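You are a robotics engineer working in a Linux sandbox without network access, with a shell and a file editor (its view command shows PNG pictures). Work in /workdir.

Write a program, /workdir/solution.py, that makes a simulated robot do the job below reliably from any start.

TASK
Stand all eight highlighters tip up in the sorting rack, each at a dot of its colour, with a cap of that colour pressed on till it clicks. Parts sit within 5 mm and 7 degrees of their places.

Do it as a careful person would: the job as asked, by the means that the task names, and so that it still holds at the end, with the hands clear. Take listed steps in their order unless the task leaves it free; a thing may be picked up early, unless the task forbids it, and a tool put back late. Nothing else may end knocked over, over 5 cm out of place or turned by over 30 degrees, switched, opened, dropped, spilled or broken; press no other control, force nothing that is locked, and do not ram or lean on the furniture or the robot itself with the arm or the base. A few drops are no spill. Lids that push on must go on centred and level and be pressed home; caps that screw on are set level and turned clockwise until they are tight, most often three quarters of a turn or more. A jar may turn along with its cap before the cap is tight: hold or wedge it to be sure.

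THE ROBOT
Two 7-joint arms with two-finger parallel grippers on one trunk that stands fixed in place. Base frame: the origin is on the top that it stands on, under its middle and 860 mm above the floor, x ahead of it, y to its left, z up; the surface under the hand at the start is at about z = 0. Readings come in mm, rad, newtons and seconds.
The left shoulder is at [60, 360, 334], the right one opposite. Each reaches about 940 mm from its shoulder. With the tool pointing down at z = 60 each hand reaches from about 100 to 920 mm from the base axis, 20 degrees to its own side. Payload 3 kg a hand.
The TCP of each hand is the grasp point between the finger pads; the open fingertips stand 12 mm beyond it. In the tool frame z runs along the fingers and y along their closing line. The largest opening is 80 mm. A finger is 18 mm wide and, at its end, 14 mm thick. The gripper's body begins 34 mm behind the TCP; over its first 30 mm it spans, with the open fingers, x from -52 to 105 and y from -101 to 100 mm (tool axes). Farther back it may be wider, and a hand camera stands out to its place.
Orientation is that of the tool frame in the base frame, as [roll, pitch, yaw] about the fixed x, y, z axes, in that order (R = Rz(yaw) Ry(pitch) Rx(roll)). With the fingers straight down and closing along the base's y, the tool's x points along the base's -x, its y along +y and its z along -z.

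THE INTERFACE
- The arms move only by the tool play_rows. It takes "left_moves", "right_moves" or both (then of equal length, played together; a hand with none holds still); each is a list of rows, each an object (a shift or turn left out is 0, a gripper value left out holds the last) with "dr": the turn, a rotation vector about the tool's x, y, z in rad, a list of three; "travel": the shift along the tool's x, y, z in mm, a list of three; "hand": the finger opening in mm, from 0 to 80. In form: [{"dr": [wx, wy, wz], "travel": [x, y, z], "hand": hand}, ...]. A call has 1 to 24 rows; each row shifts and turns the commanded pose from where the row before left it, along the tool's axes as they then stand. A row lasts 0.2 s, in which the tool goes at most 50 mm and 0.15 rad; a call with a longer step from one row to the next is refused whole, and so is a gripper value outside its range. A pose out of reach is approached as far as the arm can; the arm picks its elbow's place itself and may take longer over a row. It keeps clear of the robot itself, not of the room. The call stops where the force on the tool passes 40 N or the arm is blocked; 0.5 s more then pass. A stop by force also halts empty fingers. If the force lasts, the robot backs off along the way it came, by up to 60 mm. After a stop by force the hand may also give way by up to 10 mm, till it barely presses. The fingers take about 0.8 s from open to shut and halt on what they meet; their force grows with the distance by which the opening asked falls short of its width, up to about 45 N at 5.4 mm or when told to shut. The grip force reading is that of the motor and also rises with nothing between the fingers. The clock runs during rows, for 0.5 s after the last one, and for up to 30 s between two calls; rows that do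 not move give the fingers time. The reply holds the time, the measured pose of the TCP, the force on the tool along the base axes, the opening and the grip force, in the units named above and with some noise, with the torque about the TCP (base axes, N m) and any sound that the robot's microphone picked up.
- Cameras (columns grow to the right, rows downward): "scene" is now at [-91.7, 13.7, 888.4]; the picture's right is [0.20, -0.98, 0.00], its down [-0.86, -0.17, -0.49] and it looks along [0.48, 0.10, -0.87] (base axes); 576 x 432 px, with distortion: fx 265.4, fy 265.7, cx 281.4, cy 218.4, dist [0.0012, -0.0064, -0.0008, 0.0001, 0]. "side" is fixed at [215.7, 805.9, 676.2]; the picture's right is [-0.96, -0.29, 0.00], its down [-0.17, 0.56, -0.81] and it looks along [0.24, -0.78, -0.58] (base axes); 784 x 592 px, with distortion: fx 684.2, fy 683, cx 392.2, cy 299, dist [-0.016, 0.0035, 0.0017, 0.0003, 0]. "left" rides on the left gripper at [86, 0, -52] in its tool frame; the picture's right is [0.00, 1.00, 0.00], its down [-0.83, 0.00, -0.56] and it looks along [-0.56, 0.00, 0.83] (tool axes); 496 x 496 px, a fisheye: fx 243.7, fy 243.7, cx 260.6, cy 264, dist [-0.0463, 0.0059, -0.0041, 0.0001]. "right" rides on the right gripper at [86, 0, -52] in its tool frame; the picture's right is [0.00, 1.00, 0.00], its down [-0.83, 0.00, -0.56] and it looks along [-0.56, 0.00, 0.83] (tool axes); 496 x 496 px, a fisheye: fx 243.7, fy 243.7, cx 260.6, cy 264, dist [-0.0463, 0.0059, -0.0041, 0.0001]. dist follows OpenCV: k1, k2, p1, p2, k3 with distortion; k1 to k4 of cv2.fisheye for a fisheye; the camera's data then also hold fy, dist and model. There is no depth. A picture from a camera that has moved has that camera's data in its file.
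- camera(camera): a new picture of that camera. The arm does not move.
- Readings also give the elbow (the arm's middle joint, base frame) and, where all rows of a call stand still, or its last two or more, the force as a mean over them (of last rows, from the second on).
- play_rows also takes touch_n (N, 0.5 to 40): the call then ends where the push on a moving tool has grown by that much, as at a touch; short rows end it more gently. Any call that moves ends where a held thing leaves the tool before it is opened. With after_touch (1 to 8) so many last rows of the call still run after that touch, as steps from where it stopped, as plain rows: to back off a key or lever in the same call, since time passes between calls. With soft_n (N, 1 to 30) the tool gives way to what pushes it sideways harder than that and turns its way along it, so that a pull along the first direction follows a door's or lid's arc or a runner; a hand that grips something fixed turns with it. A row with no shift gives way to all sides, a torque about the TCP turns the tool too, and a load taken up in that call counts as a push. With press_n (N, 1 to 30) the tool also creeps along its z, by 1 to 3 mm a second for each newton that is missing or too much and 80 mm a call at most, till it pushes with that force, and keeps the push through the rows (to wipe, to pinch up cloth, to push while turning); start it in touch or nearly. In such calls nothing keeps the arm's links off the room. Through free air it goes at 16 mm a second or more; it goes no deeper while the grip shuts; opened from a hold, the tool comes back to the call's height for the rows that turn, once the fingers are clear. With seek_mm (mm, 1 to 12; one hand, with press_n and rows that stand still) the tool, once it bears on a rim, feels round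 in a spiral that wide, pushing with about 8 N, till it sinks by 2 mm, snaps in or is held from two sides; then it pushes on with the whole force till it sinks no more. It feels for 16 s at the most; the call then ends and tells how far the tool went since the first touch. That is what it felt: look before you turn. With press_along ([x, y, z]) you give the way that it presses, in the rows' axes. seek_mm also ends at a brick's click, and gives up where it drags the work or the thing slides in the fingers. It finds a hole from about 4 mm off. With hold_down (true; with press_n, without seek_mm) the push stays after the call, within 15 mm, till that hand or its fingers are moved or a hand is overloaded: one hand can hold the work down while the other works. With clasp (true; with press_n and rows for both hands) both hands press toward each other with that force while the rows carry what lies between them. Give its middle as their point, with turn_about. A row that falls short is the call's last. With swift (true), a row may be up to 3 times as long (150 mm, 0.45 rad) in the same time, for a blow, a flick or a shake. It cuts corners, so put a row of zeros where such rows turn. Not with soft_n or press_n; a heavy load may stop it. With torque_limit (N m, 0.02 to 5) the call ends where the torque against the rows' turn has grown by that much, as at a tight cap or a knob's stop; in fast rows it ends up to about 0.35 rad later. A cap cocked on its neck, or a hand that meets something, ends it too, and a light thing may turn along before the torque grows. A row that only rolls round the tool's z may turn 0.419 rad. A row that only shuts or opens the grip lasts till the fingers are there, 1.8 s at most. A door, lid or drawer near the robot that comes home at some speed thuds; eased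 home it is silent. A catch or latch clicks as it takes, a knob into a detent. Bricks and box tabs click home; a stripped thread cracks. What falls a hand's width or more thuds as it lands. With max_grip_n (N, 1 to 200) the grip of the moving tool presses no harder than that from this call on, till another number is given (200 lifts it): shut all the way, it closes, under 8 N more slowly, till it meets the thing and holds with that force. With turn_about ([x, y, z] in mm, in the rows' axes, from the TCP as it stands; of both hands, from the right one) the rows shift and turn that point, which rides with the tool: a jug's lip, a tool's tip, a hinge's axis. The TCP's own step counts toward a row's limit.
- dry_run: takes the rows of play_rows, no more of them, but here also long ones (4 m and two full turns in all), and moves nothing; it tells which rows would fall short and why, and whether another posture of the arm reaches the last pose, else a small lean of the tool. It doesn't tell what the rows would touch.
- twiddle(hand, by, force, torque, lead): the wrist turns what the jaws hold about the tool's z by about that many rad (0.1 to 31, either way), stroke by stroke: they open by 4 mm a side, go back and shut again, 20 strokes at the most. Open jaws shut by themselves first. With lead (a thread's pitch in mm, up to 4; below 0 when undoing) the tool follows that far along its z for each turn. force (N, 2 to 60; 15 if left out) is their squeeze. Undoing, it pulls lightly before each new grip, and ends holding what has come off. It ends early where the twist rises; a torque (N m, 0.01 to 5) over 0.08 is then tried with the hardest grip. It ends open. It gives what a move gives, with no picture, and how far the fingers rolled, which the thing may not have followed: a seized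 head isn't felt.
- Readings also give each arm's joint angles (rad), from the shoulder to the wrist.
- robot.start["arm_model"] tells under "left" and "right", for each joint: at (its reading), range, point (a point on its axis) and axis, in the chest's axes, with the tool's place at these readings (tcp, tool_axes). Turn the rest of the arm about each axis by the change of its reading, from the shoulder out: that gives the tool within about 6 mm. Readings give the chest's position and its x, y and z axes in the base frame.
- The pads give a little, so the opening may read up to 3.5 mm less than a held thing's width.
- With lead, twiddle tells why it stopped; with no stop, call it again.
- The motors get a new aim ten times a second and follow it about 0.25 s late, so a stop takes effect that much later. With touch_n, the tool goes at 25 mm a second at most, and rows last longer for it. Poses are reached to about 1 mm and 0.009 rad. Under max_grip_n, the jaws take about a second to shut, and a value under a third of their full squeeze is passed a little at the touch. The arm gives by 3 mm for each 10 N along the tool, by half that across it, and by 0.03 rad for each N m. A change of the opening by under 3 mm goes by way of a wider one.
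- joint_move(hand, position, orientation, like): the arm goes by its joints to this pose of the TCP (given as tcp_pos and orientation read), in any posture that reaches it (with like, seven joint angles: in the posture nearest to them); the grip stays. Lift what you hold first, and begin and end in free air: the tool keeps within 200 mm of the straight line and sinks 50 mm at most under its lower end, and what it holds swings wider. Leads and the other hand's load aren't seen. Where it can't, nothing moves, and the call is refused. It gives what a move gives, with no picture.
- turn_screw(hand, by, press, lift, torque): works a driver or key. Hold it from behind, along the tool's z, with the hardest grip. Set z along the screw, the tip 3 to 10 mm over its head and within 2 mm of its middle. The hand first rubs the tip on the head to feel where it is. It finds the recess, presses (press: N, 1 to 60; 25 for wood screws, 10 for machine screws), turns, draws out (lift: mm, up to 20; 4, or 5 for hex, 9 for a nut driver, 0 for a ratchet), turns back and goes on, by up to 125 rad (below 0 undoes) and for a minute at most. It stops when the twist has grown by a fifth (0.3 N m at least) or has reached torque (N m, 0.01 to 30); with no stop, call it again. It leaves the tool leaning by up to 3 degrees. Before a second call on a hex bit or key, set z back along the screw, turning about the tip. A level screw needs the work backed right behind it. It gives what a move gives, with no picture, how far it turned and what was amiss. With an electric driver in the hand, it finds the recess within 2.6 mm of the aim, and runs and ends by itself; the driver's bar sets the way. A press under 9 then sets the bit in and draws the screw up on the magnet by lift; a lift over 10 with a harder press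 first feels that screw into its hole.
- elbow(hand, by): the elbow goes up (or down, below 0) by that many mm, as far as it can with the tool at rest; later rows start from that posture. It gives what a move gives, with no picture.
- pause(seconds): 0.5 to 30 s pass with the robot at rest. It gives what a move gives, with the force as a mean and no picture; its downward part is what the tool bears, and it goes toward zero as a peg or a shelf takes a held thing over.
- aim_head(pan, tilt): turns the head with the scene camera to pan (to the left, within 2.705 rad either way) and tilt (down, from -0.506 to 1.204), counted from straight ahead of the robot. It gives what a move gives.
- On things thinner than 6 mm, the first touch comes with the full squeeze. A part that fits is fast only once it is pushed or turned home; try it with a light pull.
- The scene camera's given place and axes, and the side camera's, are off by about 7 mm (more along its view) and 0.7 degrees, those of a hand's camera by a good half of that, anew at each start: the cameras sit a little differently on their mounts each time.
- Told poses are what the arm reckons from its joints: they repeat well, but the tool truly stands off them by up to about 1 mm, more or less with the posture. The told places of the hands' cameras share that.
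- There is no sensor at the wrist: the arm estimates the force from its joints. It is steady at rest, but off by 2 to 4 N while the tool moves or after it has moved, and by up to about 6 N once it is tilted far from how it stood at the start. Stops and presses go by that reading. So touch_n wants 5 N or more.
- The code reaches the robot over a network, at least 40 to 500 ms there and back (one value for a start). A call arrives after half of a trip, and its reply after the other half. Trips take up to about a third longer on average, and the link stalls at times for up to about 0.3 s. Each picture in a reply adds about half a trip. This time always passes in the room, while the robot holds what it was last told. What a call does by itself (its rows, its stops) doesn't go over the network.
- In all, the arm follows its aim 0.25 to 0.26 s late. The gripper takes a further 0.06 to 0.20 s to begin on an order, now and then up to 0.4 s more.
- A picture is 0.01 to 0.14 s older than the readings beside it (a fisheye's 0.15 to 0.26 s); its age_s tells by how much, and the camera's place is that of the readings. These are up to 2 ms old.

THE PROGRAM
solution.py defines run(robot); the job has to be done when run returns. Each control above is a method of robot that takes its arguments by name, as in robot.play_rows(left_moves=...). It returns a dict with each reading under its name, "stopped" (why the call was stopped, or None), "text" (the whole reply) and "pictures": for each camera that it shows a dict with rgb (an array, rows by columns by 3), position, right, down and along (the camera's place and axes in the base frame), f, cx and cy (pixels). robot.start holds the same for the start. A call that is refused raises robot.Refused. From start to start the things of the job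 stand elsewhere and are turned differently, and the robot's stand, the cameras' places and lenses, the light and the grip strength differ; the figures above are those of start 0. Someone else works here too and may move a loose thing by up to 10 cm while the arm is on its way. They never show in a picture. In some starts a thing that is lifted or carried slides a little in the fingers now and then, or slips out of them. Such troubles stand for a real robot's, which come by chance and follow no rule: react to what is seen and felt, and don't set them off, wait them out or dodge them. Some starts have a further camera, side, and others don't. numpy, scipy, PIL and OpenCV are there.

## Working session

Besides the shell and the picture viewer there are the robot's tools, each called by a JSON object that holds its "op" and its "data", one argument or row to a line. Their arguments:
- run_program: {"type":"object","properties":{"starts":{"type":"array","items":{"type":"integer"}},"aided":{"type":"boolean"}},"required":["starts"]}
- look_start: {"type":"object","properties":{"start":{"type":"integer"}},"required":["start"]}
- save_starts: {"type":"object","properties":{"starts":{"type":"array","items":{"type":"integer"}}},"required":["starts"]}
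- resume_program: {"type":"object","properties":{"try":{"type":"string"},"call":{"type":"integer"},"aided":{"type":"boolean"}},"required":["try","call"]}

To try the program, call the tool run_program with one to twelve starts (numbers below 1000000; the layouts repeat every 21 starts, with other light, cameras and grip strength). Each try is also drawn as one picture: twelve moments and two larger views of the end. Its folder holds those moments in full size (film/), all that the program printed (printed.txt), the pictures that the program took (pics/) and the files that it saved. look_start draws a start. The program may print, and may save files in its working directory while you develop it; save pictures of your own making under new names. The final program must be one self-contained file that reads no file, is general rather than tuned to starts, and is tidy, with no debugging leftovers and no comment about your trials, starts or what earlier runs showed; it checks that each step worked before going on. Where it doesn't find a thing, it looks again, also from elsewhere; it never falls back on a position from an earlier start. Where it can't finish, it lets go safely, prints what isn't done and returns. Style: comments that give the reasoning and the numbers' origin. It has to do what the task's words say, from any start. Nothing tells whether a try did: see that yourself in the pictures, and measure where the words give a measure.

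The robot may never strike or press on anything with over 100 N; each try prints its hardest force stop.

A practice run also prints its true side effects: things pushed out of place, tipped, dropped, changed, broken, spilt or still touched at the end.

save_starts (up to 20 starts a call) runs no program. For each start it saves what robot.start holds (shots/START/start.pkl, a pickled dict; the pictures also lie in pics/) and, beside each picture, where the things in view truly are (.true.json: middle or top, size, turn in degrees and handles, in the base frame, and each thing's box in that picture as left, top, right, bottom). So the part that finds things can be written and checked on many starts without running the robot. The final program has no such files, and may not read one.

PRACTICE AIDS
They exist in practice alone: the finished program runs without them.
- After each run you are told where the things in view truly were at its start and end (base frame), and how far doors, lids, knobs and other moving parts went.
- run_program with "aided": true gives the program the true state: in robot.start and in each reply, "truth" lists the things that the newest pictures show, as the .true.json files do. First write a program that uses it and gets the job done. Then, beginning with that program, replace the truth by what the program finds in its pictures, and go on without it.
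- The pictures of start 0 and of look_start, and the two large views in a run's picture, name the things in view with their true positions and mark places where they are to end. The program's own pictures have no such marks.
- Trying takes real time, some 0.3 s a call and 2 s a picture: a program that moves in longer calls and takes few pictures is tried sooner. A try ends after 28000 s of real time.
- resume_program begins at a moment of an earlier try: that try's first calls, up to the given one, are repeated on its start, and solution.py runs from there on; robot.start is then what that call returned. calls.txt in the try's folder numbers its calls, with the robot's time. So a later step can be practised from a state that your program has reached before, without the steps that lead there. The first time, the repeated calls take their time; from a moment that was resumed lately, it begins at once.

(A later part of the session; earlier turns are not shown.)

View /workdir/view/a.png

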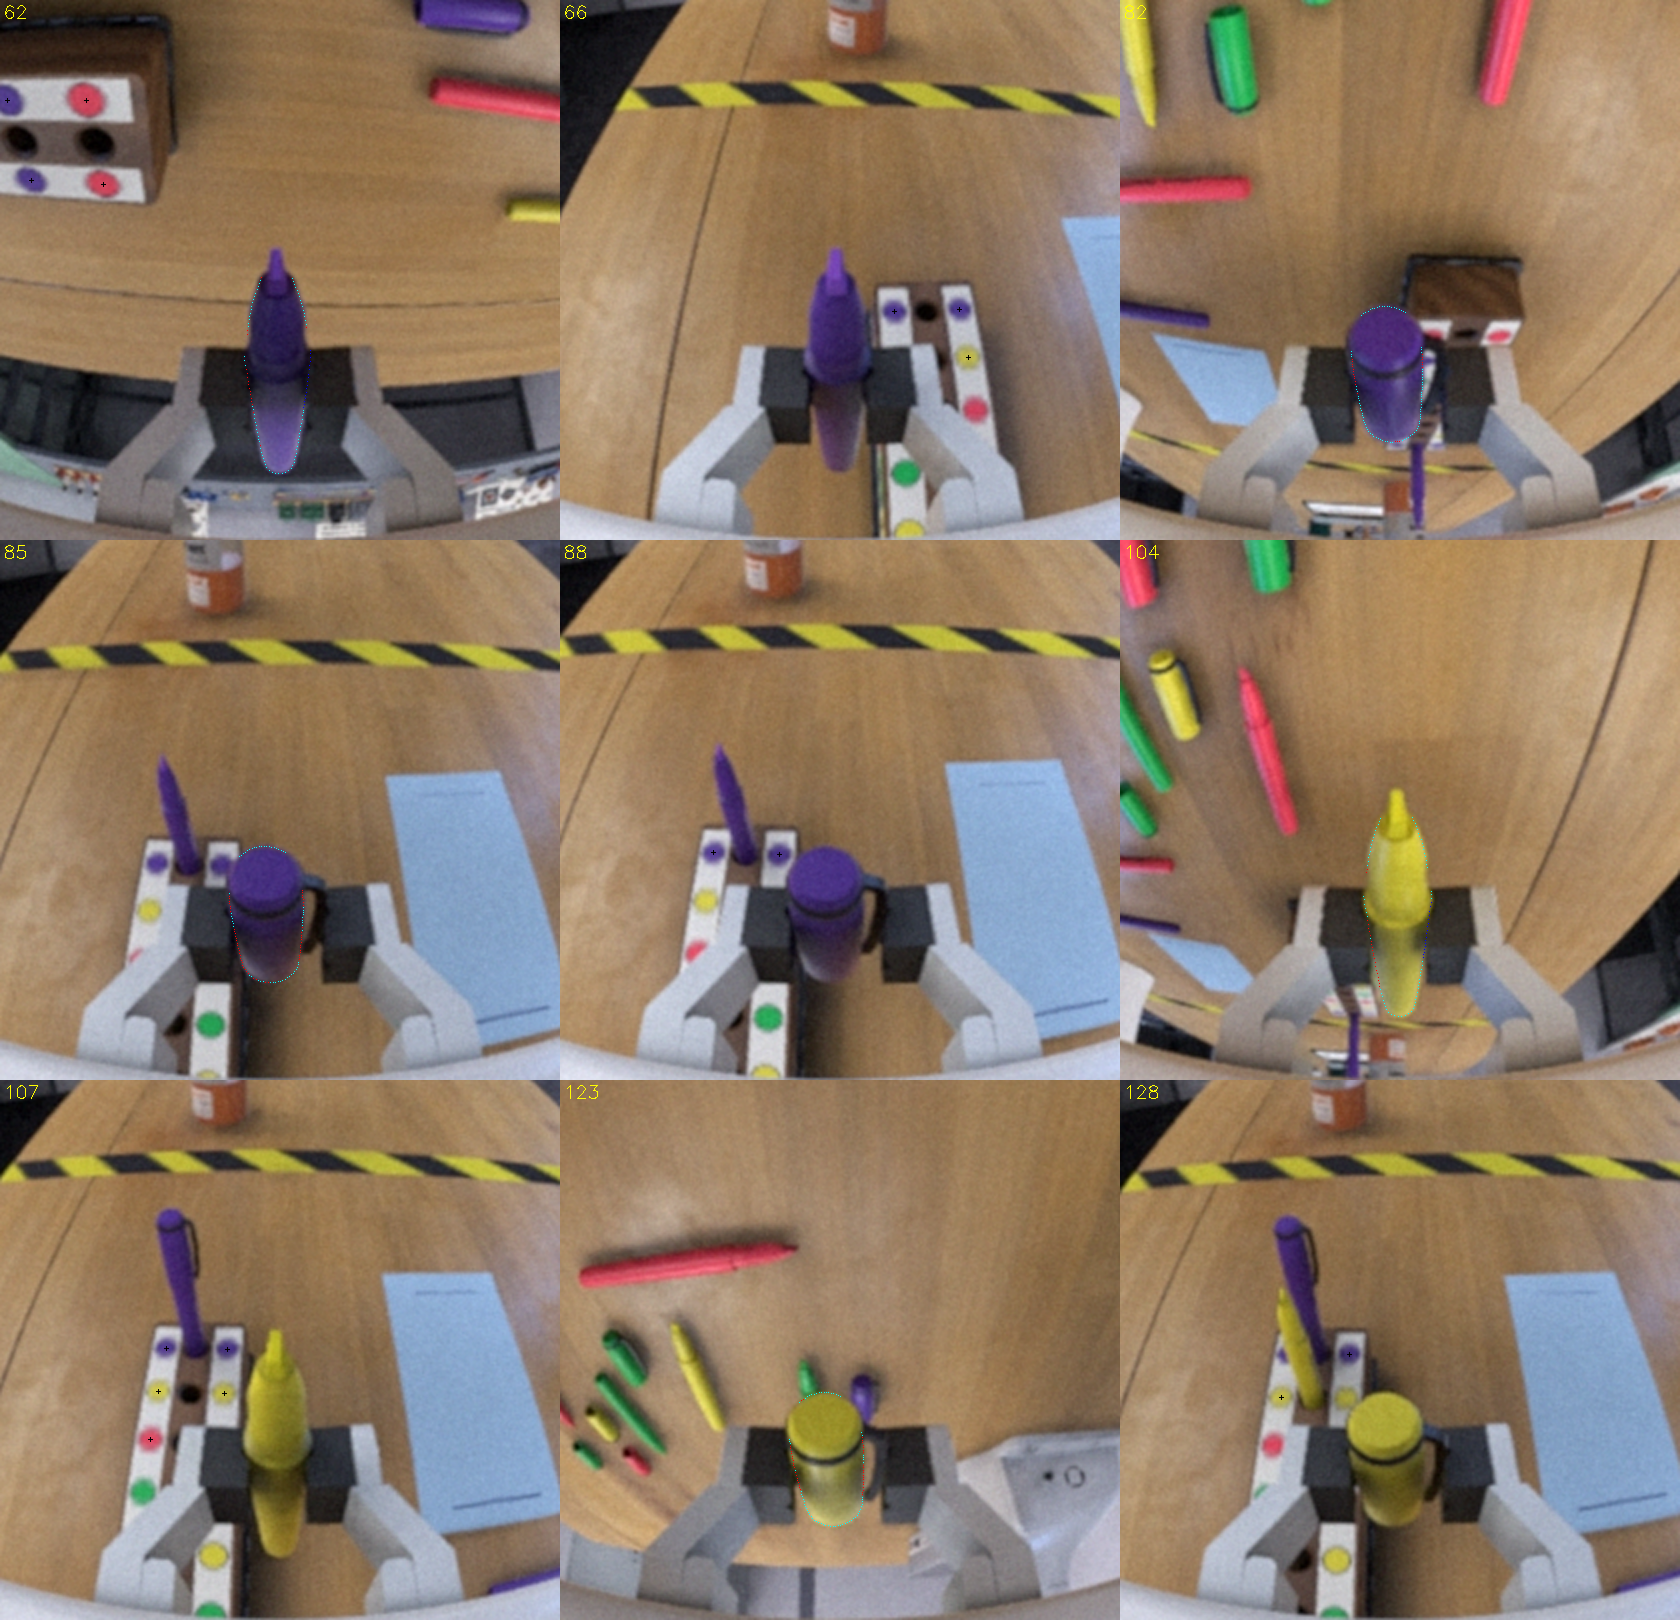

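```bash
cd /workdir && cat build.sh && wc -l src/*.py dev/*.py && cat src/a_base.py src/b_view.py
```

```text
#!/bin/bash
# usage: build.sh            -> final ; build.sh debug [LAST] [RESUME tuple]
cd /workdir; cat src/*.py > solution.py
if [ "$1" = debug ]; then cat dev/z_debug.py >> solution.py; echo "LAST = ${2:-8}" >> solution.py; echo "RESUME = ${3:-None}" >> solution.py; fi
python -c "import ast;ast.parse(open('/workdir/solution.py').read())" && wc -l solution.py
   100 src/a_base.py
    89 src/b_view.py
   158 src/c_parts.py
    81 src/d_rack.py
   179 src/e_arm.py
   204 src/f_plan.py
   479 src/g_job.py
    53 dev/ba0.py
     5 dev/common.py
    62 dev/kin.py
    15 dev/mont.py
    26 dev/mont2.py
    37 dev/replay.py
    12 dev/show.py
    49 dev/study.py
    26 dev/t1.py
    19 dev/t10.py
    13 dev/t11.py
     9 dev/t12.py
    17 dev/t2.py
    22 dev/t3.py
    37 dev/t4.py
    28 dev/t5.py
    20 dev/t6.py
    15 dev/t7.py
    23 dev/t8.py
    30 dev/t9.py
   114 dev/xlib.py
   107 dev/z_debug.py
  2029 total
"""Stand eight highlighters tip up in the sorting rack and click a cap onto each.

A part is gripped across its body from above, its top toward the hand's camera. A quarter turn of the
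hand then stands it upright, with the camera looking down along it at the rack. The hand comes in along
the row of holes, so the rack is filled from its far end, pen and cap in turn: what already stands is
then always beyond the fingertips.

Lengths are in mm, angles in rad, and places in the base frame unless a comment says otherwise.
"""
from dataclasses import dataclass, replace
from itertools import combinations, product

import cv2
import numpy as np
from scipy.optimize import least_squares
from scipy.spatial.transform import Rotation

UP = np.array([0.0, 0.0, 1.0])
COLOURS = ("red", "yellow", "green", "purple")

# The rack, as measured with the hand's camera and by touch: a block with one row of holes and a
# coloured dot on either side of each hole. Its half size takes in the foot that stands out around it.
HOLES = 8
PITCH = 34.0
DOT_OFFSET = 20.5
DOT_RADIUS = 7.5
RACK_TOP = 44.0
HOLE_FLOOR = 8.0
CAP_SEAT = 104.0  # the level of a cap's mouth once it has clicked onto a standing pen
RACK_HALF = np.array([143.0, 36.0])

# The hand's camera in the tool's frame, from the robot's description; columns: right, down, along.
CAMERA_PLACE = np.array([86.0, 0.0, -52.0])
CAMERA_AXES = np.array([[0.0, -0.8275, -0.5615], [1.0, 0.0, 0.0], [0.0, -0.5615, 0.8275]])
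FIELD = 1.06  # the fisheye's circle ends a little beyond this angle from its axis


# ---------------------------------------------------------------------------------------------- geometry

def unit(v):
    v = np.asarray(v, float)
    return v / np.linalg.norm(v, axis=-1, keepdims=True)


def heading(angle):
    return np.array([np.cos(angle), np.sin(angle), 0.0])


def spin(vector):
    return Rotation.from_rotvec(vector).as_matrix()


def frame(z, x):
    """The axes whose z is given and whose x is as near to the given one as it can be."""
    z = unit(z)
    x = unit(x - z * (np.asarray(x) @ z))
    return np.stack([x, np.cross(z, x), z], axis=1)


def apply(R, v):
    """Matrices times vectors, for stacks of either."""
    return np.einsum("...ij,...j->...i", R, v)


def angle_between(a, b):
    return float(np.arccos(np.clip(unit(a) @ unit(b), -1, 1)))


def segment_distance(points, a, b):
    along = np.clip((points - a) @ (b - a) / ((b - a) @ (b - a)), 0, 1)
    return np.linalg.norm(points - a - along[..., None] * (b - a), axis=-1)


def through_box(eye, points, corner, opposite):
    """Whether the lines of sight from the eye to the points pass through an axis-aligned box."""
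    sight = points - eye + 1e-9
    a, b = (np.asarray(corner) - eye) / sight, (np.asarray(opposite) - eye) / sight
    return np.maximum(np.minimum(a, b).max(-1), 0) < np.minimum(np.maximum(a, b).min(-1), 1)


@dataclass(frozen=True, eq=False)
class Pose:
    p: np.ndarray
    R: np.ndarray

    def out(self, points):
        """From this frame to the one that it is given in."""
        return np.asarray(points, float) @ self.R.T + self.p

    def into(self, points):
        return (np.asarray(points, float) - self.p) @ self.R

    def shifted(self, by):
        return Pose(self.p + by, self.R)

    def inverse(self):
        return Pose(-self.R.T @ self.p, self.R.T)

    def __matmul__(self, other):
        return Pose(self.out(other.p), self.R @ other.R)


# ------------------------------------------------------------------------------------------------ vision

class View:
    """A picture from a hand's fisheye camera, with the parts' colours picked out."""

    def __init__(self, picture, tool, mount, gap):
        self.tool, self.camera, self.gap = tool, tool @ mount, gap
        self.focal = np.array([picture["f"], picture.get("fy", picture["f"])])
        self.centre = np.array([picture["cx"], picture["cy"]])
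        self.dist = picture["dist"]
        self.rgb = cv2.GaussianBlur(np.asarray(picture["rgb"], np.float32), (0, 0), 0.6)
        red, green, blue = np.moveaxis(self.rgb, 2, 0)
        self.light = red + green + blue

        # Wood, white, grey and black, in light or shadow, all lie in one plane of colour space. The
        # distance from that plane (the tint) is positive for red and purple, negative for yellow and
        # green, and a highlight does not change it. The plane is fitted anew for each colour cast.
        pixels = self.rgb[::6, ::6].reshape(-1, 3)
        pixels = pixels[(pixels.sum(1) > 120) & (pixels.max(1) < 245)]
        weights = np.array([0.55, 0.45])
        for tolerance in (0.06, 0.03, 0.02):
            plain = pixels[np.abs(pixels[:, ::2] @ weights - pixels[:, 1]) < tolerance * pixels[:, 1]]
            if len(plain) > 200:
                weights = np.linalg.lstsq(plain[:, ::2], plain[:, 1], rcond=None)[0]
        self.tint = (weights[0] * red + weights[1] * blue - green).astype(np.float32)

        # The limits lie at about 0.4 of each colour's own share of tint, clear of the rack's brown (0.04).
        share = self.tint / (self.light + 40)
        greens = (share < -0.10) & (green > 1.25 * red)
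        green_fringe = cv2.dilate(greens.astype(np.uint8), np.ones((5, 5), np.uint8)) > 0
        masks = {"red": (share > 0.095) & (red > 1.25 * blue),
                 "yellow": (share < -0.045) & (green > 1.25 * blue) & ~green_fringe,
                 "green": greens,
                 "purple": (share > 0.055) & (blue > red)}
        self.masks = {colour: mask.astype(np.float32) for colour, mask in masks.items()}

    def pixels(self, points):
        x, y, z = np.moveaxis(self.camera.into(points), -1, 0)
        r = np.hypot(x, y) + 1e-9
        angle = np.arctan2(r, z)
        scale = angle * np.polyval(np.r_[self.dist[::-1], 1], np.minimum(angle, 1.3) ** 2) / r
        return np.stack([x * scale, y * scale], -1) * self.focal + self.centre

    def on_level(self, pixels, z):
        """Where the rays through the pixels meet the level z; far off for those that miss it."""
        flat = (pixels - self.centre) / self.focal
        r = np.linalg.norm(flat, axis=-1, keepdims=True) + 1e-9
        angle = r
        for _ in range(5):
            angle = r / np.polyval(np.r_[self.dist[::-1], 1], np.minimum(angle, 1.3) ** 2)
        rays = np.concatenate([flat / r * np.sin(angle), np.cos(angle)], -1) @ self.camera.R.T
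        return self.camera.p + rays * (z - self.camera.p[2]) / np.minimum(rays[..., 2:], -1e-3)

    def sample(self, image, pixels):
        return cv2.remap(image, pixels.astype(np.float32), None, cv2.INTER_LINEAR)

    def tint_of(self, colour, pixels):
        """How much of the colour there is at the pixels: the tint, but for the other colour of its sign."""
        sign, other = {"red": (1, "purple"), "purple": (1, "red"),
                       "yellow": (-1, "green"), "green": (-1, "yellow")}[colour]
        return np.maximum(sign * self.sample(self.tint, pixels), 0) * (1 - self.sample(self.masks[other], pixels))

    def shows(self, points):
        """Which of the points lie in the lens's circle and are not behind the fingers or the hand."""
        seen = unit(self.camera.into(points))[..., 2] > np.cos(FIELD)
        seen &= ((self.pixels(points) > 3) & (self.pixels(points) < np.array(self.tint.shape[::-1]) - 4)).all(-1)
        eye, points = self.tool.into(self.camera.p), self.tool.into(points)
        boxes = [((-30, -104, -90), (24, 104, -32))]
        for side in (1, -1):
            boxes += [((-10, side * (self.gap / 2 + 0.5), -11), (10, side * (self.gap / 2 + 16), 13)),
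                      ((-12, side * (self.gap / 2 + 3), -34), (12, side * (self.gap / 2 + 29), -7))]
        for corner, opposite in boxes:
            seen &= ~through_box(eye, points, corner, opposite)
        return seen

    def mm_per_pixel(self, point):
        return float(np.linalg.norm(point - self.camera.p) / self.focal[0])

    def blobs(self, colour, least):
        """The pixels of each patch of a colour; the closing joins what a black ring or lettering parts."""
        mask = cv2.morphologyEx(self.masks[colour].astype(np.uint8), cv2.MORPH_CLOSE, np.ones((3, 3), np.uint8))
        count, labels, stats, _ = cv2.connectedComponentsWithStats(mask)
        for i in range(1, count):
            left, top, width, height, area = stats[i]
            if area >= least:
                rows, columns = np.nonzero(labels[top:top + height, left:left + width] == i)
                yield np.stack([columns + left, rows + top], 1).astype(float)
```

```bash
cd /workdir && cat src/c_parts.py src/d_rack.py
```

```text
class Shape:
    """A kind of part as a body of revolution about x, from its foot (a pen's tail, a cap's mouth) up."""

    def __init__(self, name, profile, unsure):
        self.name, self.unsure = name, unsure
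        self.heights, self.radii = np.array(profile, float).T
        self.length, self.radius = self.heights[-1], self.radii.max()
        around = np.linspace(0, 2 * np.pi, 36, endpoint=False)
        self.skin = np.array([(s, r * np.cos(a), r * np.sin(a)) for s, r in profile for a in around])


# Profiles (height, radius) read off close pictures. Unsure are the stretches where the colour's edge is
# not the convex outline: the step at the pen's shoulder, its chisel nib, and the cap's black ring.
PEN = Shape("pen", [(0, 4.8), (0.7, 5.4), (2, 5.7), (30, 6.3), (60, 6.65), (96.5, 6.85), (104, 5.8), (110, 5.2),
                    (116, 4.2), (120, 3.3), (123.5, 2.4), (129, 1.2)], unsure=[(96.6, 105), (123, 130)])
CAP = Shape("cap", [(0, 7.6), (0.5, 7.8), (15, 7.85), (28, 7.75), (36, 7.5), (43, 7.1), (46, 6.7), (47.4, 6.0),
                    (48, 4.8)], unsure=[(41.5, 46)])
RING = 44.0
COARSEST = 1.6  # mm per pixel; in coarser pictures the two ends of a part look alike
ON_TABLE = (10, 5, 0.01, 1e-4, 0.2)  # how a lying part may be off its guess, see fit()


@dataclass(frozen=True, eq=False)
class Part:
    shape: Shape
    colour: str
    pose: Pose
    grain: float = 0.0  # mm per pixel of the picture that it was measured in

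    def at(self, height):
        return self.pose.p + np.multiply.outer(height, self.axis)

    @property
    def axis(self):
        return self.pose.R[:, 0]

    @property
    def middle(self):
        return self.at(self.shape.length / 2)

    def carried(self, by):
        return replace(self, pose=by @ self.pose)

    def __str__(self):
        return f"{self.colour} {self.shape.name}"


def lying(shape, colour, middle, direction):
    """A part on the table. The pen's barrel thickens toward its shoulder, which lifts that end."""
    slope, foot_level = (0.011, 5.9) if shape is PEN else (0.0, shape.radius)
    axis = unit(unit(direction * [1, 1, 0]) + slope * UP)
    foot = (middle - axis * shape.length / 2) * [1, 1, 0] + foot_level * UP
    return Part(shape, colour, Pose(foot, frame(UP - axis * axis[2], axis)))


def outline(view, part):
    """Points of the part's outline in its own frame, with their pixels and outward normals."""
    skin = part.shape.skin
    rays = view.camera.into(part.pose.out(skin))
    rays = rays @ frame(rays.mean(0), np.array([1.0, 0.0, 0.0]))
    hull = cv2.convexHull((1000 * rays[:, :2] / rays[:, 2:]).astype(np.float32), returnPoints=False)[:, 0]
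    loop = skin[np.r_[hull, hull[0]]]
    way = np.r_[0, np.cumsum(np.linalg.norm(np.diff(view.pixels(part.pose.out(loop)), axis=0), axis=1))]
    points = np.stack([np.interp(np.linspace(0, way[-1], 140, endpoint=False), way, c) for c in loop.T], 1)
    pixels = view.pixels(part.pose.out(points))
    normals = unit(np.roll(pixels, -1, 0) - np.roll(pixels, 1, 0) + 1e-9) @ [[0, -1], [1, 0]]
    sure = np.all([(points[:, 0] < low) | (points[:, 0] > high) for low, high in part.shape.unsure], axis=0)
    return points[sure], pixels[sure], normals[sure]


def edge_offsets(view, colour, pixels, normals, reach):
    """How far along each normal the nearest place is where the colour ends; nan where there is none."""
    steps = np.arange(-reach - 2.5, reach + 2.6, 0.5)
    tint = view.tint_of(colour, pixels[:, None] + steps[:, None] * normals[:, None])
    means = (tint[:, :-3] + tint[:, 1:-2] + tint[:, 2:-1] + tint[:, 3:]) / 4
    inner, outer = means[:, :-5], means[:, 5:]
    fall = inner - outer
    before, here, after = fall[:, :-2], fall[:, 1:-1], fall[:, 2:]
    # The grain of the tint is about 1.5 grey levels.
    edge = (here >= before) & (here > after) & (here > 4.5) & (outer < 0.6 * inner)[:, 1:-1]
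    offsets = np.where(edge, steps[5:-5] + 0.25 * (after - before) / (2 * here - before - after + 1e-6), np.inf)
    nearest = offsets[np.arange(len(offsets)), np.abs(offsets).argmin(1)]
    return np.where(np.isfinite(nearest), nearest, np.nan)


def fit(view, part, spread, pivot, hidden=None):
    """Move a part till its outline lies on the edges of its colour.

    spread says how far it may be from the guess: along its own x, y, z and about y and z at the height
    pivot. Returns the part and the share of its visible outline that then lies on an edge.
    """
    spread, pivot = np.array(spread, float), np.array([pivot, 0.0, 0.0])

    def moved(change):
        R = spin(np.r_[0, change[3:]])
        return replace(part, pose=part.pose @ Pose(pivot + change[:3] - R @ pivot, R))

    change, share = np.zeros(5), 0.0
    for reach in (12, 8, 5, 3, 3, 3):
        now = moved(change * spread)
        points, pixels, normals = outline(view, now)
        seen = view.shows(now.pose.out(points))
        if hidden is not None:
            seen &= ~hidden(now.pose.out(points))
        offsets = edge_offsets(view, part.colour, pixels, normals, reach)
        use = seen & np.isfinite(offsets)
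        if use.sum() < 20:
            return part, 0.0
        share = np.sum(np.abs(offsets[use]) < 1.0) / seen.sum()
        slopes = np.stack([((view.pixels(moved((change + step) * spread).pose.out(points)) - pixels) * normals).sum(1)
                           for step in 0.01 * np.eye(5)], 1)[use] / 0.01
        # Neighbouring edges err alike, so each counts as if it were off by a pixel; outliers count less.
        weighted = slopes.T / (1 + (offsets[use] / (reach / 3)) ** 2)
        change += np.linalg.solve(weighted @ slopes + np.eye(5), weighted @ offsets[use] - change)
    return moved(change * spread), share


def ring_darkness(view, cap):
    """By what share the colour dips where the cap's ring should be, on the side toward the camera."""
    eye = cap.pose.into(view.camera.p)
    around = np.arctan2(eye[2], eye[1]) + np.linspace(-0.7, 0.7, 7)
    heights = np.array([RING - 10, RING - 7, RING - 1, RING, RING + 1])
    points = np.stack(np.broadcast_arrays(heights[:, None], 7.1 * np.cos(around), 7.1 * np.sin(around)), -1)
    tint = view.tint_of(cap.colour, view.pixels(cap.pose.out(points))).mean(1)
    return 1 - tint[2:].min() / (tint[:2].mean() + 1e-6)


def lying_parts(view, hidden):
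    """The pens and caps that the view shows whole, lying on the table."""
    found = []
    for colour in COLOURS:
        for blob in view.blobs(colour, 40):
            points = view.on_level(blob, 7.0)
            grain = view.mm_per_pixel(points.mean(0))
            if grain > COARSEST or hidden(points).mean() > 0.3:
                continue
            direction = np.linalg.eigh(np.cov(points.T))[1][:, 2]
            along = (points - points.mean(0)) @ direction
            middle = points.mean(0) + direction * (along.min() + along.max()) / 2
            shape = PEN if np.ptp(along) > 85 else CAP
            if not 0.7 < np.ptp(along) / shape.length < 1.5:
                continue
            tries = []
            for sign in (1, -1):
                part, share = fit(view, lying(shape, colour, middle, sign * direction), ON_TABLE,
                                  shape.length / 2, hidden)
                tries.append((share + (ring_darkness(view, part) if shape is CAP else 0), share, part))
            _, share, part = max(tries, key=lambda t: t[0])
            if share > 0.7 and in_full_view(view, part, hidden):
                found.append(replace(part, grain=grain))
    return found


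def in_full_view(view, part, hidden):
    points = part.at(np.linspace(-3, part.shape.length + 3, 12))
    return view.mm_per_pixel(part.middle) < COARSEST and view.shows(points).all() and not hidden(points).any()


def dots_in(view):
    """The colour, place and pixel of each patch that has the size and roundness of a dot on the rack's top."""
    found = []
    rim = (DOT_RADIUS + 1.5) * np.array([heading(a) for a in np.arange(0, 6.2, np.pi / 4)])
    for colour in COLOURS:
        for blob in view.blobs(colour, 15):
            points = view.on_level(blob, RACK_TOP)
            place = points.mean(0)
            narrow, wide = 2 * np.sqrt(np.abs(np.linalg.eigvalsh(np.cov(points[:, :2].T))))
            if abs(narrow + wide - 2 * DOT_RADIUS) < 3 and wide < 1.25 * narrow and view.shows(place + rim).all():
                found.append((colour, place, blob.mean(0)))
    return found


@dataclass(frozen=True, eq=False)
class Rack:
    """The frame lies in the middle of the top, with x toward hole 0, the one that is filled first."""
    pose: Pose
    colours: tuple

    @staticmethod
    def find(view):
        """The rack, if the view shows the pair of dots of each of its holes."""
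        pairs = [(a[0], (a[1] + b[1]) / 2, unit(np.cross(UP, a[1] - b[1]))) for a, b in combinations(dots_in(view), 2)
                 if a[0] == b[0] and abs(np.linalg.norm(a[1] - b[1]) - 2 * DOT_OFFSET) < 3.5]
        for _, middle, along in pairs:
            row = [pair for pair in pairs if np.linalg.norm(np.cross(pair[1] - middle, along)) < 15]
            row.sort(key=lambda pair: -pair[1] @ along)
            holes = np.array([pair[1] for pair in row])
            if len(row) == HOLES and np.all(np.abs(np.linalg.norm(np.diff(holes, axis=0), axis=1) - PITCH) < 4):
                return Rack(Pose(holes.mean(0), frame(UP, holes[0] - holes[-1])), tuple(pair[0] for pair in row))
        return None

    @property
    def along(self):
        return self.pose.R[:, 0]

    def hole(self, index, aside=0.0):
        return self.pose.out([((HOLES - 1) / 2 - index) * PITCH, aside, 0])

    def moved(self, x, y, turned=0.0):
        return replace(self, pose=Pose(self.pose.p + [x, y, 0], spin(turned * UP) @ self.pose.R))

    def reversed(self):
        return replace(self.moved(0, 0, np.pi), colours=self.colours[::-1])

    def dots(self):
        return np.array([self.hole(i, side * DOT_OFFSET) for i in range(HOLES) for side in (1, -1)])

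    def balls(self):
        """The block as two layers of points, close enough that no finger fits between them."""
        grid = np.meshgrid(*(np.linspace(-half, half, int(half / 6)) for half in RACK_HALF), [0, 8 - RACK_TOP])
        points = self.pose.out(np.stack(grid, -1).reshape(-1, 3))
        return np.c_[points, np.full(len(points), 0.5)]

    def match(self, view):
        """Which of the rack's dots the view shows near their places, and at which pixels."""
        dots, numbers, pixels = self.dots(), [], []
        for colour, place, pixel in dots_in(view):
            number = np.linalg.norm(dots - place, axis=1).argmin()
            if self.colours[number // 2] == colour and np.linalg.norm(dots[number] - place) < 14:
                numbers.append(number)
                pixels.append(pixel)
        return np.array(numbers, int), np.array(pixels).reshape(-1, 2)


def calibrated(rack, mount, views):
    """The rack's place and the camera's true seat on the hand that best explain the dots in all views."""
    matches = [rack.match(view) for view in views]

    def errors(x):
        dots, seat = rack.moved(*x[:3]).dots(), mount @ Pose(x[3:6], spin(x[6:]))
        off = [view.pixels((view.camera @ (view.tool @ seat).inverse()).out(dots[numbers])) - pixels
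               for view, (numbers, pixels) in zip(views, matches)]
        # The camera sits within about 4 mm and 0.008 rad of its told place; a dot is found to 0.3 pixels.
        return np.r_[np.concatenate(off).ravel() / 0.3, x[3:6] / 4, x[6:] / 0.008]

    best = least_squares(errors, np.zeros(9), loss="soft_l1", x_scale="jac")
    return rack.moved(*best.x[:3]), mount @ Pose(best.x[3:6], spin(best.x[6:]))
```

```bash
cd /workdir && cat src/e_arm.py src/f_plan.py
```

```text
# -------------------------------------------------------------------------------------------------- arms

class Trouble(Exception):
    """A step did not work out; the message says what was seen or felt."""


def turn(axis, angles):
    """Rotation matrices about one unit axis, for an array of angles."""
    K = np.cross(np.eye(3), axis)
    angles = np.asarray(angles, float)[..., None, None]
    return np.eye(3) + np.sin(angles) * K + (1 - np.cos(angles)) * (K @ K)


def angle_about(axis, a, b):
    return np.arctan2(np.cross(a, b) @ axis, (a * b).sum(-1) - (a @ axis) * (b @ axis))


def two_turns(first, second, a, b, sign):
    """The angles with turn(first) turn(second) a = b, for axes at right angles; nan where there are none."""
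    p, q = b @ first, a @ second
    rest = sign * np.sqrt((a * a).sum(-1) - p * p - q * q)
    between = p[..., None] * first + q[..., None] * second + rest[..., None] * np.cross(first, second)
    return angle_about(first, between, b), angle_about(second, a, between)


class Kinematics:
    """An arm's joints, and its links as rows of balls (x, y, z, radius). All methods take many postures."""

    def __init__(self, start, name):
        model = start["arm_model"][name]
        chest = Pose(np.array(start["chest position"], float), np.array(start["chest axes"], float).T)
        self.told = np.array(model["at"])
        self.low, self.high = np.array(model["range"]).T
        self.axes, self.points = unit(np.array(model["axis"]) @ chest.R.T), chest.out(model["point"])
        self.told_tool = chest @ Pose(np.array(model["tcp"]), np.array(model["tool_axes"]).T)

        # The links' sizes are read off the pictures. The forearm reaches the wrist from one side.
        _, shoulder, upper, elbow, wrist, _, flange = self.points
        fingers, forearm = self.told_tool.R[:, 2], self.axes[4] * np.sign(self.axes[4] @ (wrist - elbow))
        balls = [(0, shoulder + side * out * self.axes[1] - down * UP, 62)
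                 for side in (1, -1) for out, down in ((70, 0), (30, 90))]
        balls += [(2, shoulder + share * (upper - shoulder), 62) for share in (0.25, 0.45, 0.65, 0.85)]
        balls += [(2, elbow + side * 55 * self.axes[3], 60) for side in (1, -1)]
        balls += [(4, wrist - back * forearm + aside * self.axes[5], radius) for back, aside, radius in
                  ((330, 0, 60), (270, 0, 60), (210, 15, 62), (150, 65, 42), (80, 80, 42), (0, 80, 52), (0, 0, 52))]
        balls += [(5, flange - back * fingers, 50) for back in (135, 85, 35)]
        balls += [(5, (wrist + flange - 130 * fingers) / 2, 52)]
        self.carrier, self.centres, self.radii = (np.array(column) for column in zip(*balls))
        self.foot = np.array([[*shoulder[:2], z, radius] for z, radius in
                              ((0, 85), (40, 76), (80, 70), (120, 65), (160, 62), (200, 62))])

    def forward(self, q):
        """The tool's places and axes, and the links' balls."""
        R, t = np.tile(np.eye(3), (len(q), 1, 1)), np.zeros((len(q), 3))
        balls = np.zeros((len(q), len(self.radii), 4))
        balls[..., 3] = self.radii
        for i, (axis, point) in enumerate(zip(self.axes, self.points)):
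            step = turn(axis, q[:, i] - self.told[i])
            t, R = t + apply(R, point - step @ point), R @ step
            balls[:, self.carrier == i, :3] = self.centres[self.carrier == i] @ R.swapaxes(1, 2) + t[:, None]
        return R @ self.told_tool.p + t, R @ self.told_tool.R, balls

    @np.errstate(invalid="ignore")
    def postures(self, pose):
        """Joint angles that put the tool at the pose, for a fan of angles of the last joint.

        With that angle chosen the wrist's place is known. Its distance from the shoulder gives the
        elbow's angle, the shoulder's direction as seen from the wrist gives joints 5 and 6, and the
        three joints of the shoulder make up the rest of the turn.
        """
        axes, (shoulder, elbow, wrist) = self.axes, self.points[[1, 3, 4]]
        d7 = np.linspace(self.low[6], self.high[6], 120) - self.told[6]
        whole, back = pose.R @ self.told_tool.R.T, turn(axes[6], -d7)
        wrists = (self.points[6] + back @ (wrist - self.points[6]) - self.told_tool.p) @ whole.T + pose.p
        whole = whole @ back
        fore, upper = wrist - elbow, shoulder - elbow
        cosine = (fore @ fore + upper @ upper - ((wrists - shoulder) ** 2).sum(1)) / 2
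        d4 = angle_about(axes[3], fore, upper) - np.arccos(cosine / np.linalg.norm(fore) / np.linalg.norm(upper))
        bend = turn(axes[3], d4)
        before = elbow + apply(bend.swapaxes(1, 2), upper) - wrist
        after = apply(whole.swapaxes(1, 2), shoulder - wrists)
        found = []
        for wrist_sign in (1, -1):
            d5, d6 = two_turns(axes[4], axes[5], after, before, wrist_sign)
            rest = whole @ (bend @ turn(axes[4], d5) @ turn(axes[5], d6)).swapaxes(1, 2)
            for shoulder_sign in (1, -1):
                d1, d2 = two_turns(axes[0], axes[1], np.tile(axes[2], (len(d7), 1)), rest @ axes[2], shoulder_sign)
                last = (turn(axes[0], d1) @ turn(axes[1], d2)).swapaxes(1, 2) @ rest
                found.append(np.stack([d1, d2, angle_about(axes[2], axes[1], last @ axes[1]), d4, d5, d6, d7], 1))
        middle = (self.low + self.high) / 2
        q = (np.concatenate(found) + self.told - middle + np.pi) % (2 * np.pi) - np.pi + middle
        return q[((q > self.low) & (q < self.high)).all(1)]


class Link:
    """The line to the robot. It keeps the latest readings."""

    def __init__(self, robot):
        self.robot, self.now = robot, robot.start

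    def call(self, control, **arguments):
        self.now = getattr(self.robot, control)(**arguments)
        return self.now["stopped"]


class Arm(Kinematics):
    """An arm's readings and its plain moves."""

    def __init__(self, link, name):
        super().__init__(link.now, name)
        self.link, self.name = link, name
        self.mount = Pose(CAMERA_PLACE, frame(CAMERA_AXES[:, 2], CAMERA_AXES[:, 0]))
        self.rest = None  # the posture in which it waits while the other arm works

    @property
    def tool(self):
        R = Rotation.from_euler("xyz", self.link.now[f"{self.name}_orientation"]).as_matrix()
        return Pose(np.array(self.link.now[f"{self.name}_tcp_pos"], float), R)

    @property
    def joints(self):
        return np.array(self.link.now[f"{self.name}_joint angles"], float)

    @property
    def gap(self):
        return self.link.now[f"{self.name}_finger_gap"]

    def view(self, picture):
        return View(picture, self.tool, self.mount, self.gap)

    def look(self):
        # A fisheye's picture is up to 0.26 s old, so the arm has to have stood still for that long.
        self.link.call("pause", seconds=0.5)
        return self.view(self.link.robot.camera(camera=self.name)["pictures"][self.name])

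    def play(self, rows, **options):
        return self.link.call("play_rows", **{f"{self.name}_moves": rows}, **options)

    def set_gap(self, gap):
        if abs(gap - self.gap) > 1:
            self.play([{"hand": float(gap)}, {}])

    def slide(self, *legs, **options):
        """Go straight from pose to pose; each leg is a pose and the mm per row. Returns why it stopped, if it did."""
        rows, at = [], self.tool
        for goal, step in legs:
            turned = Rotation.from_matrix(at.R.T @ goal.R).as_rotvec()
            count = int(max(np.linalg.norm(goal.p - at.p) / step, np.linalg.norm(turned) / 0.1)) + 1
            rows += [{"dr": (turned / count).tolist(),
                      "travel": ((goal.p - at.p) @ at.R @ spin(turned * i / count) / count).tolist()}
                     for i in range(count)]
            at = goal
        for first in range(0, len(rows), 24):
            stopped = self.play(rows[first:first + 24], **options)
            if stopped:
                return stopped
        return None

    def glide(self, *goals):
        """Go straight through free air."""
        self.expect(self.slide(*((goal, 25) for goal in goals)), goals[-1])

    def swing(self, q):
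        """Go to a posture by the joints. Returns False, and has not moved, if the robot refuses."""
        p, R, _ = self.forward(q[None])
        try:
            stopped = self.link.call("joint_move", hand=self.name, position=p[0].tolist(), like=q.tolist(),
                                     orientation=Rotation.from_matrix(R[0]).as_euler("xyz").tolist())
        except self.link.robot.Refused:
            return False
        self.expect(stopped, Pose(p[0], R[0]))
        return True

    def expect(self, stopped, goal):
        off = np.linalg.norm(self.tool.p - goal.p) + 100 * Rotation.from_matrix(self.tool.R.T @ goal.R).magnitude()
        if stopped or off > 6:
            raise Trouble(stopped or f"the {self.name} hand fell short of its aim")


# ---------------------------------------------------------------------------------------------- planning

def hand_boxes(gap, held=None):
    """The hand, and what it holds, as boxes in the tool's frame: from its description and by touch."""
    boxes = [((-20, -102, -46), (20, 102, -34)), ((-33, -102, -103), (33, 102, -45)),
             ((-52, -25, -103), (0, 25, -45)), ((0, -25, -103), (105, 25, -38))]
    for side in (1, -1):
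        boxes += [((-9, side * gap / 2, -10), (9, side * (gap / 2 + 14.5), 12.6)),
                  ((-11, side * gap / 2, -34), (11, side * (gap / 2 + 28), -10))]
    if held is not None:
        skin = held.pose.out(held.shape.skin)
        boxes.append((skin.min(0), skin.max(0)))
    return np.sort(np.array(boxes, float), axis=1)


def lowest(p, R, boxes):
    """For each of the tool's poses, the level of the lowest corner of the boxes."""
    up = R[:, None, 2]
    return p[:, 2] + np.minimum(up * boxes[:, 0], up * boxes[:, 1]).sum(-1).min(-1)


def box_room(p, R, boxes, balls):
    """For each of the tool's poses, the least distance between the boxes and the balls."""
    centres = ((balls[..., :3] - p[:, None]) @ R)[:, :, None]
    outside = np.maximum(np.maximum(boxes[:, 0] - centres, centres - boxes[:, 1]), 0)
    return (np.linalg.norm(outside, axis=-1).min(-1) - balls[..., 3]).min(-1, initial=np.inf)


def ball_room(moving, balls):
    """For each posture, the least distance between its balls and the others."""
    apart = np.linalg.norm(moving[:, :, None, :3] - balls[..., None, :, :3], axis=-1)
    return (apart - moving[:, :, None, 3] - balls[..., None, :, 3]).min((1, 2))


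def balls_between(a, b, radius, spacing):
    centres = np.linspace(a, b, int(np.linalg.norm(np.subtract(b, a)) / spacing) + 2)
    return np.c_[centres, np.full(len(centres), radius)]


def stacked(poses):
    return np.array([pose.p for pose in poses]), np.array([pose.R for pose in poses])


class Planner:
    """Finds postures and ways for one arm among tall things, which its links must mind, and low ones."""

    def __init__(self, arm, tall, low):
        self.arm, self.tall, self.things = arm, tall, np.vstack([tall, low, arm.foot + [0, 0, 0, 6]])

    def link_room(self, p, R, balls, boxes):
        shoulder, wrist = balls[:, :6], balls[:, -8:]
        return np.min([ball_room(balls, self.tall), ball_room(wrist, self.arm.foot), ball_room(wrist, shoulder),
                       box_room(p, R, boxes, shoulder),
                       (balls[..., 2] - balls[..., 3]).min(1) - RACK_TOP,
                       balls[..., 0].min(1) + 160], axis=0)  # nothing is known of the room behind the robot

    def rated_postures(self, pose, boxes):
        """The usable postures for a pose, each with a cost: for little slack in a joint, little room, a low
        elbow and a twisted shoulder."""
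        q = self.arm.postures(pose)
        slack = np.minimum(q - self.arm.low, self.arm.high - q).min(1)
        bent = q[:, 3] > 0.65  # the elbow is straight at 0.47
        q, slack = q[bent & (slack > 0.12)], slack[bent & (slack > 0.12)]
        p, R, balls = self.arm.forward(q)
        room = self.link_room(p, R, balls, boxes)
        cost = (3 * np.maximum(0.6 - slack, 0) + np.maximum(50 - room, 0) / 40
                + (660 - balls[:, 8:10, 2].mean(1)) / 250 + 0.1 * np.abs(q[:, [0, 2]]).sum(1))
        return q[room > 10], cost[room > 10]

    def posture(self, poses, boxes):
        """The best posture for the first pose from which the arm can go straight on through the others, and
        its cost, which is infinite if there is none."""
        p, R = stacked(poses)
        between = np.linspace(p[:-1], p[1:], 4).reshape(-1, 3) if len(p) > 1 else p
        if box_room(between, np.tile(R[0], (len(between), 1, 1)), boxes, self.things).min() <= 0:
            return None, np.inf
        first, cost = self.rated_postures(poses[0], boxes)
        last = first
        for pose in poses[1:]:
            q, further = self.rated_postures(pose, boxes)
            if len(q) == 0 or len(first) == 0:
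                return None, np.inf
            change = np.linalg.norm(last[:, None] - q, axis=-1)
            last = q[change.argmin(1)]
            cost = np.where(change.min(1) < 0.9, np.maximum(cost, further[change.argmin(1)]), np.inf)
        if len(first) == 0:
            return None, np.inf
        cost = cost + 0.08 * np.linalg.norm(first - self.arm.joints, axis=1)
        return first[cost.argmin()], cost.min()

    def free(self, a, b, boxes):
        """Whether the joints can turn evenly from one posture to another."""
        p, R, balls = self.arm.forward(np.linspace(a, b, int(np.abs(b - a).max() / 0.05) + 2))
        # joint_move takes this way only if the tool keeps within 200 mm of the line and sinks 50 mm at most.
        if segment_distance(p, p[0], p[-1] + 1e-6).max() > 180 or p[:, 2].min() < min(p[0, 2], p[-1, 2]) - 40:
            return False
        room = np.min([self.link_room(p, R, balls, boxes), box_room(p, R, boxes, self.things),
                       lowest(p, R, boxes) - 25], axis=0)
        # The way has to keep 25 mm clear, except that it may begin and end closer to things.
        way = np.r_[0, np.cumsum(np.linalg.norm(np.diff(p, axis=0), axis=1))]
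        wanted = np.minimum(room[0] + 0.1 * way, room[-1] + 0.1 * (way[-1] - way))
        return bool(np.all(room >= np.minimum(wanted - 3, 25)))

    def routes(self, goal, boxes):
        """Free ways to a posture, as the postures to go through: straight, over a raised point, or by chance."""
        here = self.arm.joints
        if self.free(here, goal, boxes):
            yield [goal]
        for via in self.detours(here, goal):
            p, R, balls = self.arm.forward(via[None])
            room = min(self.link_room(p, R, balls, boxes), box_room(p, R, boxes, self.things), lowest(p, R, boxes) - 25)
            if room > 25 and self.free(here, via, boxes) and self.free(via, goal, boxes):
                yield [via, goal]

    def detours(self, a, b):
        for rise, share in product((50, 110, 190), (0.5, 0.25, 0.75)):
            between = a + share * (b - a)
            p, R, _ = self.arm.forward(between[None])
            q, cost = self.rated_postures(Pose(p[0] + rise * UP, R[0]), hand_boxes(80))
            if len(q):
                yield q[np.argmin(np.linalg.norm(q - between, axis=1) + 0.3 * cost)]
        chance = np.random.default_rng(0)
        for spread in np.linspace(0.15, 0.9, 500):
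            via = a + chance.uniform(0.1, 0.9) * (b - a) + chance.normal(0, spread, 7)
            yield np.clip(via, np.maximum(self.arm.low + 0.2, [-9, -9, -9, 0.7, -9, -9, -9]), self.arm.high - 0.2)


@dataclass(frozen=True, eq=False)
class Grip:
    """A way to take a lying part from above."""
    part: Part
    height: float  # where, over the part's foot
    lean: float  # toward the camera's side; at the rack this lifts the hand's body over the rack's top
    gap: float
    backward: bool = False  # the camera is at the part's foot: no use at the rack, but good for moving the part
    skew: float = 0.0  # the hand is turned by this against the part, which the closing pads then turn along

    @property
    def tool(self):
        ahead = spin(self.skew * UP) @ unit(self.part.axis * [1, 1, 0]) * (-1 if self.backward else 1)
        R = frame(-np.cos(self.lean) * UP - np.sin(self.lean) * ahead, ahead)
        point = self.part.at(self.height)
        level = 0.8 + 12.6 * np.cos(self.lean) + 9 * abs(np.sin(self.lean))  # the fingertips just clear the table
        return Pose(point - R[:, 2] * (level - point[2]) / np.cos(self.lean), R)

    @property
    def hover(self):
        """From here the camera sees the whole part over the fingers."""
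        return self.tool.shifted(100 * UP)

    def held(self, tool):
        """The part in the tool's frame, once the pads have shut at this pose and pushed it into their middle."""
        point = tool.into(self.part.at(self.height)) * [1, 0, 1]
        axis = unit(spin(self.skew * UP) @ self.part.axis @ tool.R * [1, 0, 1])
        up = np.cross(axis, [0, -np.sign(axis[0]), 0])
        return replace(self.part, pose=Pose(point - self.height * axis, frame(up, axis)))


def grips_on(part, for_rack):
    """The grips worth trying, each with what it is worse by than the plainest."""
    if for_rack:
        # The pads are 18 mm wide: on a pen they end just under its shoulder, as high as they can.
        heights = (85,) if part.shape is PEN else (26, 18)
        leans, ways, skews = (0.17, 0.08, 0.3), (False,), (0.0,)
    else:
        heights = (64, 85, 42, 103, 20) if part.shape is PEN else (24, 12, 36)
        leans, ways, skews = (0.0, 0.3, -0.3), (False, True), (0.0, 0.5, -0.5, 0.9, -0.9)
    # The fingers pass with 5 mm or, where it is tight, 2.5 mm to spare; a cap's clip stands out by 4 mm.
    width = 2 * part.shape.radius + (0 if part.shape is PEN else 8)
    grips = []
    for height, lean, spare, backward, skew in product(heights, leans, (5.0, 2.5), ways, skews):
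        gap = (width + 18 * abs(np.sin(skew))) / np.cos(skew) + 2 * spare
        worse = 0.15 * (heights.index(height) + leans.index(lean) + (spare < 5)) + 1.3 * abs(skew)
        grips.append((Grip(part, height, lean, gap, backward, skew), worse))
    return grips


@dataclass(frozen=True, eq=False)
class Approach:
    """A way to bring a held part upright to a hole: the hand points along ahead and first waits to one side."""
    held: Part
    hole: np.ndarray
    ahead: np.ndarray
    side: int
    seat: float  # the level to which the foot is brought

    def tool(self, level, aside=0.0):
        """The tool's pose that has the part's foot over the hole at this level."""
        foot = self.hole * [1, 1, 0] + level * UP + aside
        return Pose(foot, frame(-self.ahead, UP)) @ self.held.pose.inverse()

    @property
    def entry(self):
        """The level at which the part's foot is 6 mm over the rack or over the nib."""
        return 6 + (RACK_TOP if self.held.shape is PEN else HOLE_FLOOR + PEN.length)

    @property
    def wait(self):
        """From here the camera sees the hole past the held part and over the fingers, and the part against
        the bare table."""
        aside = 55 * self.side * np.cross(UP, self.ahead) - 110 * self.ahead
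        return self.tool(self.entry + (60 if self.held.shape is PEN else 25), aside)
```

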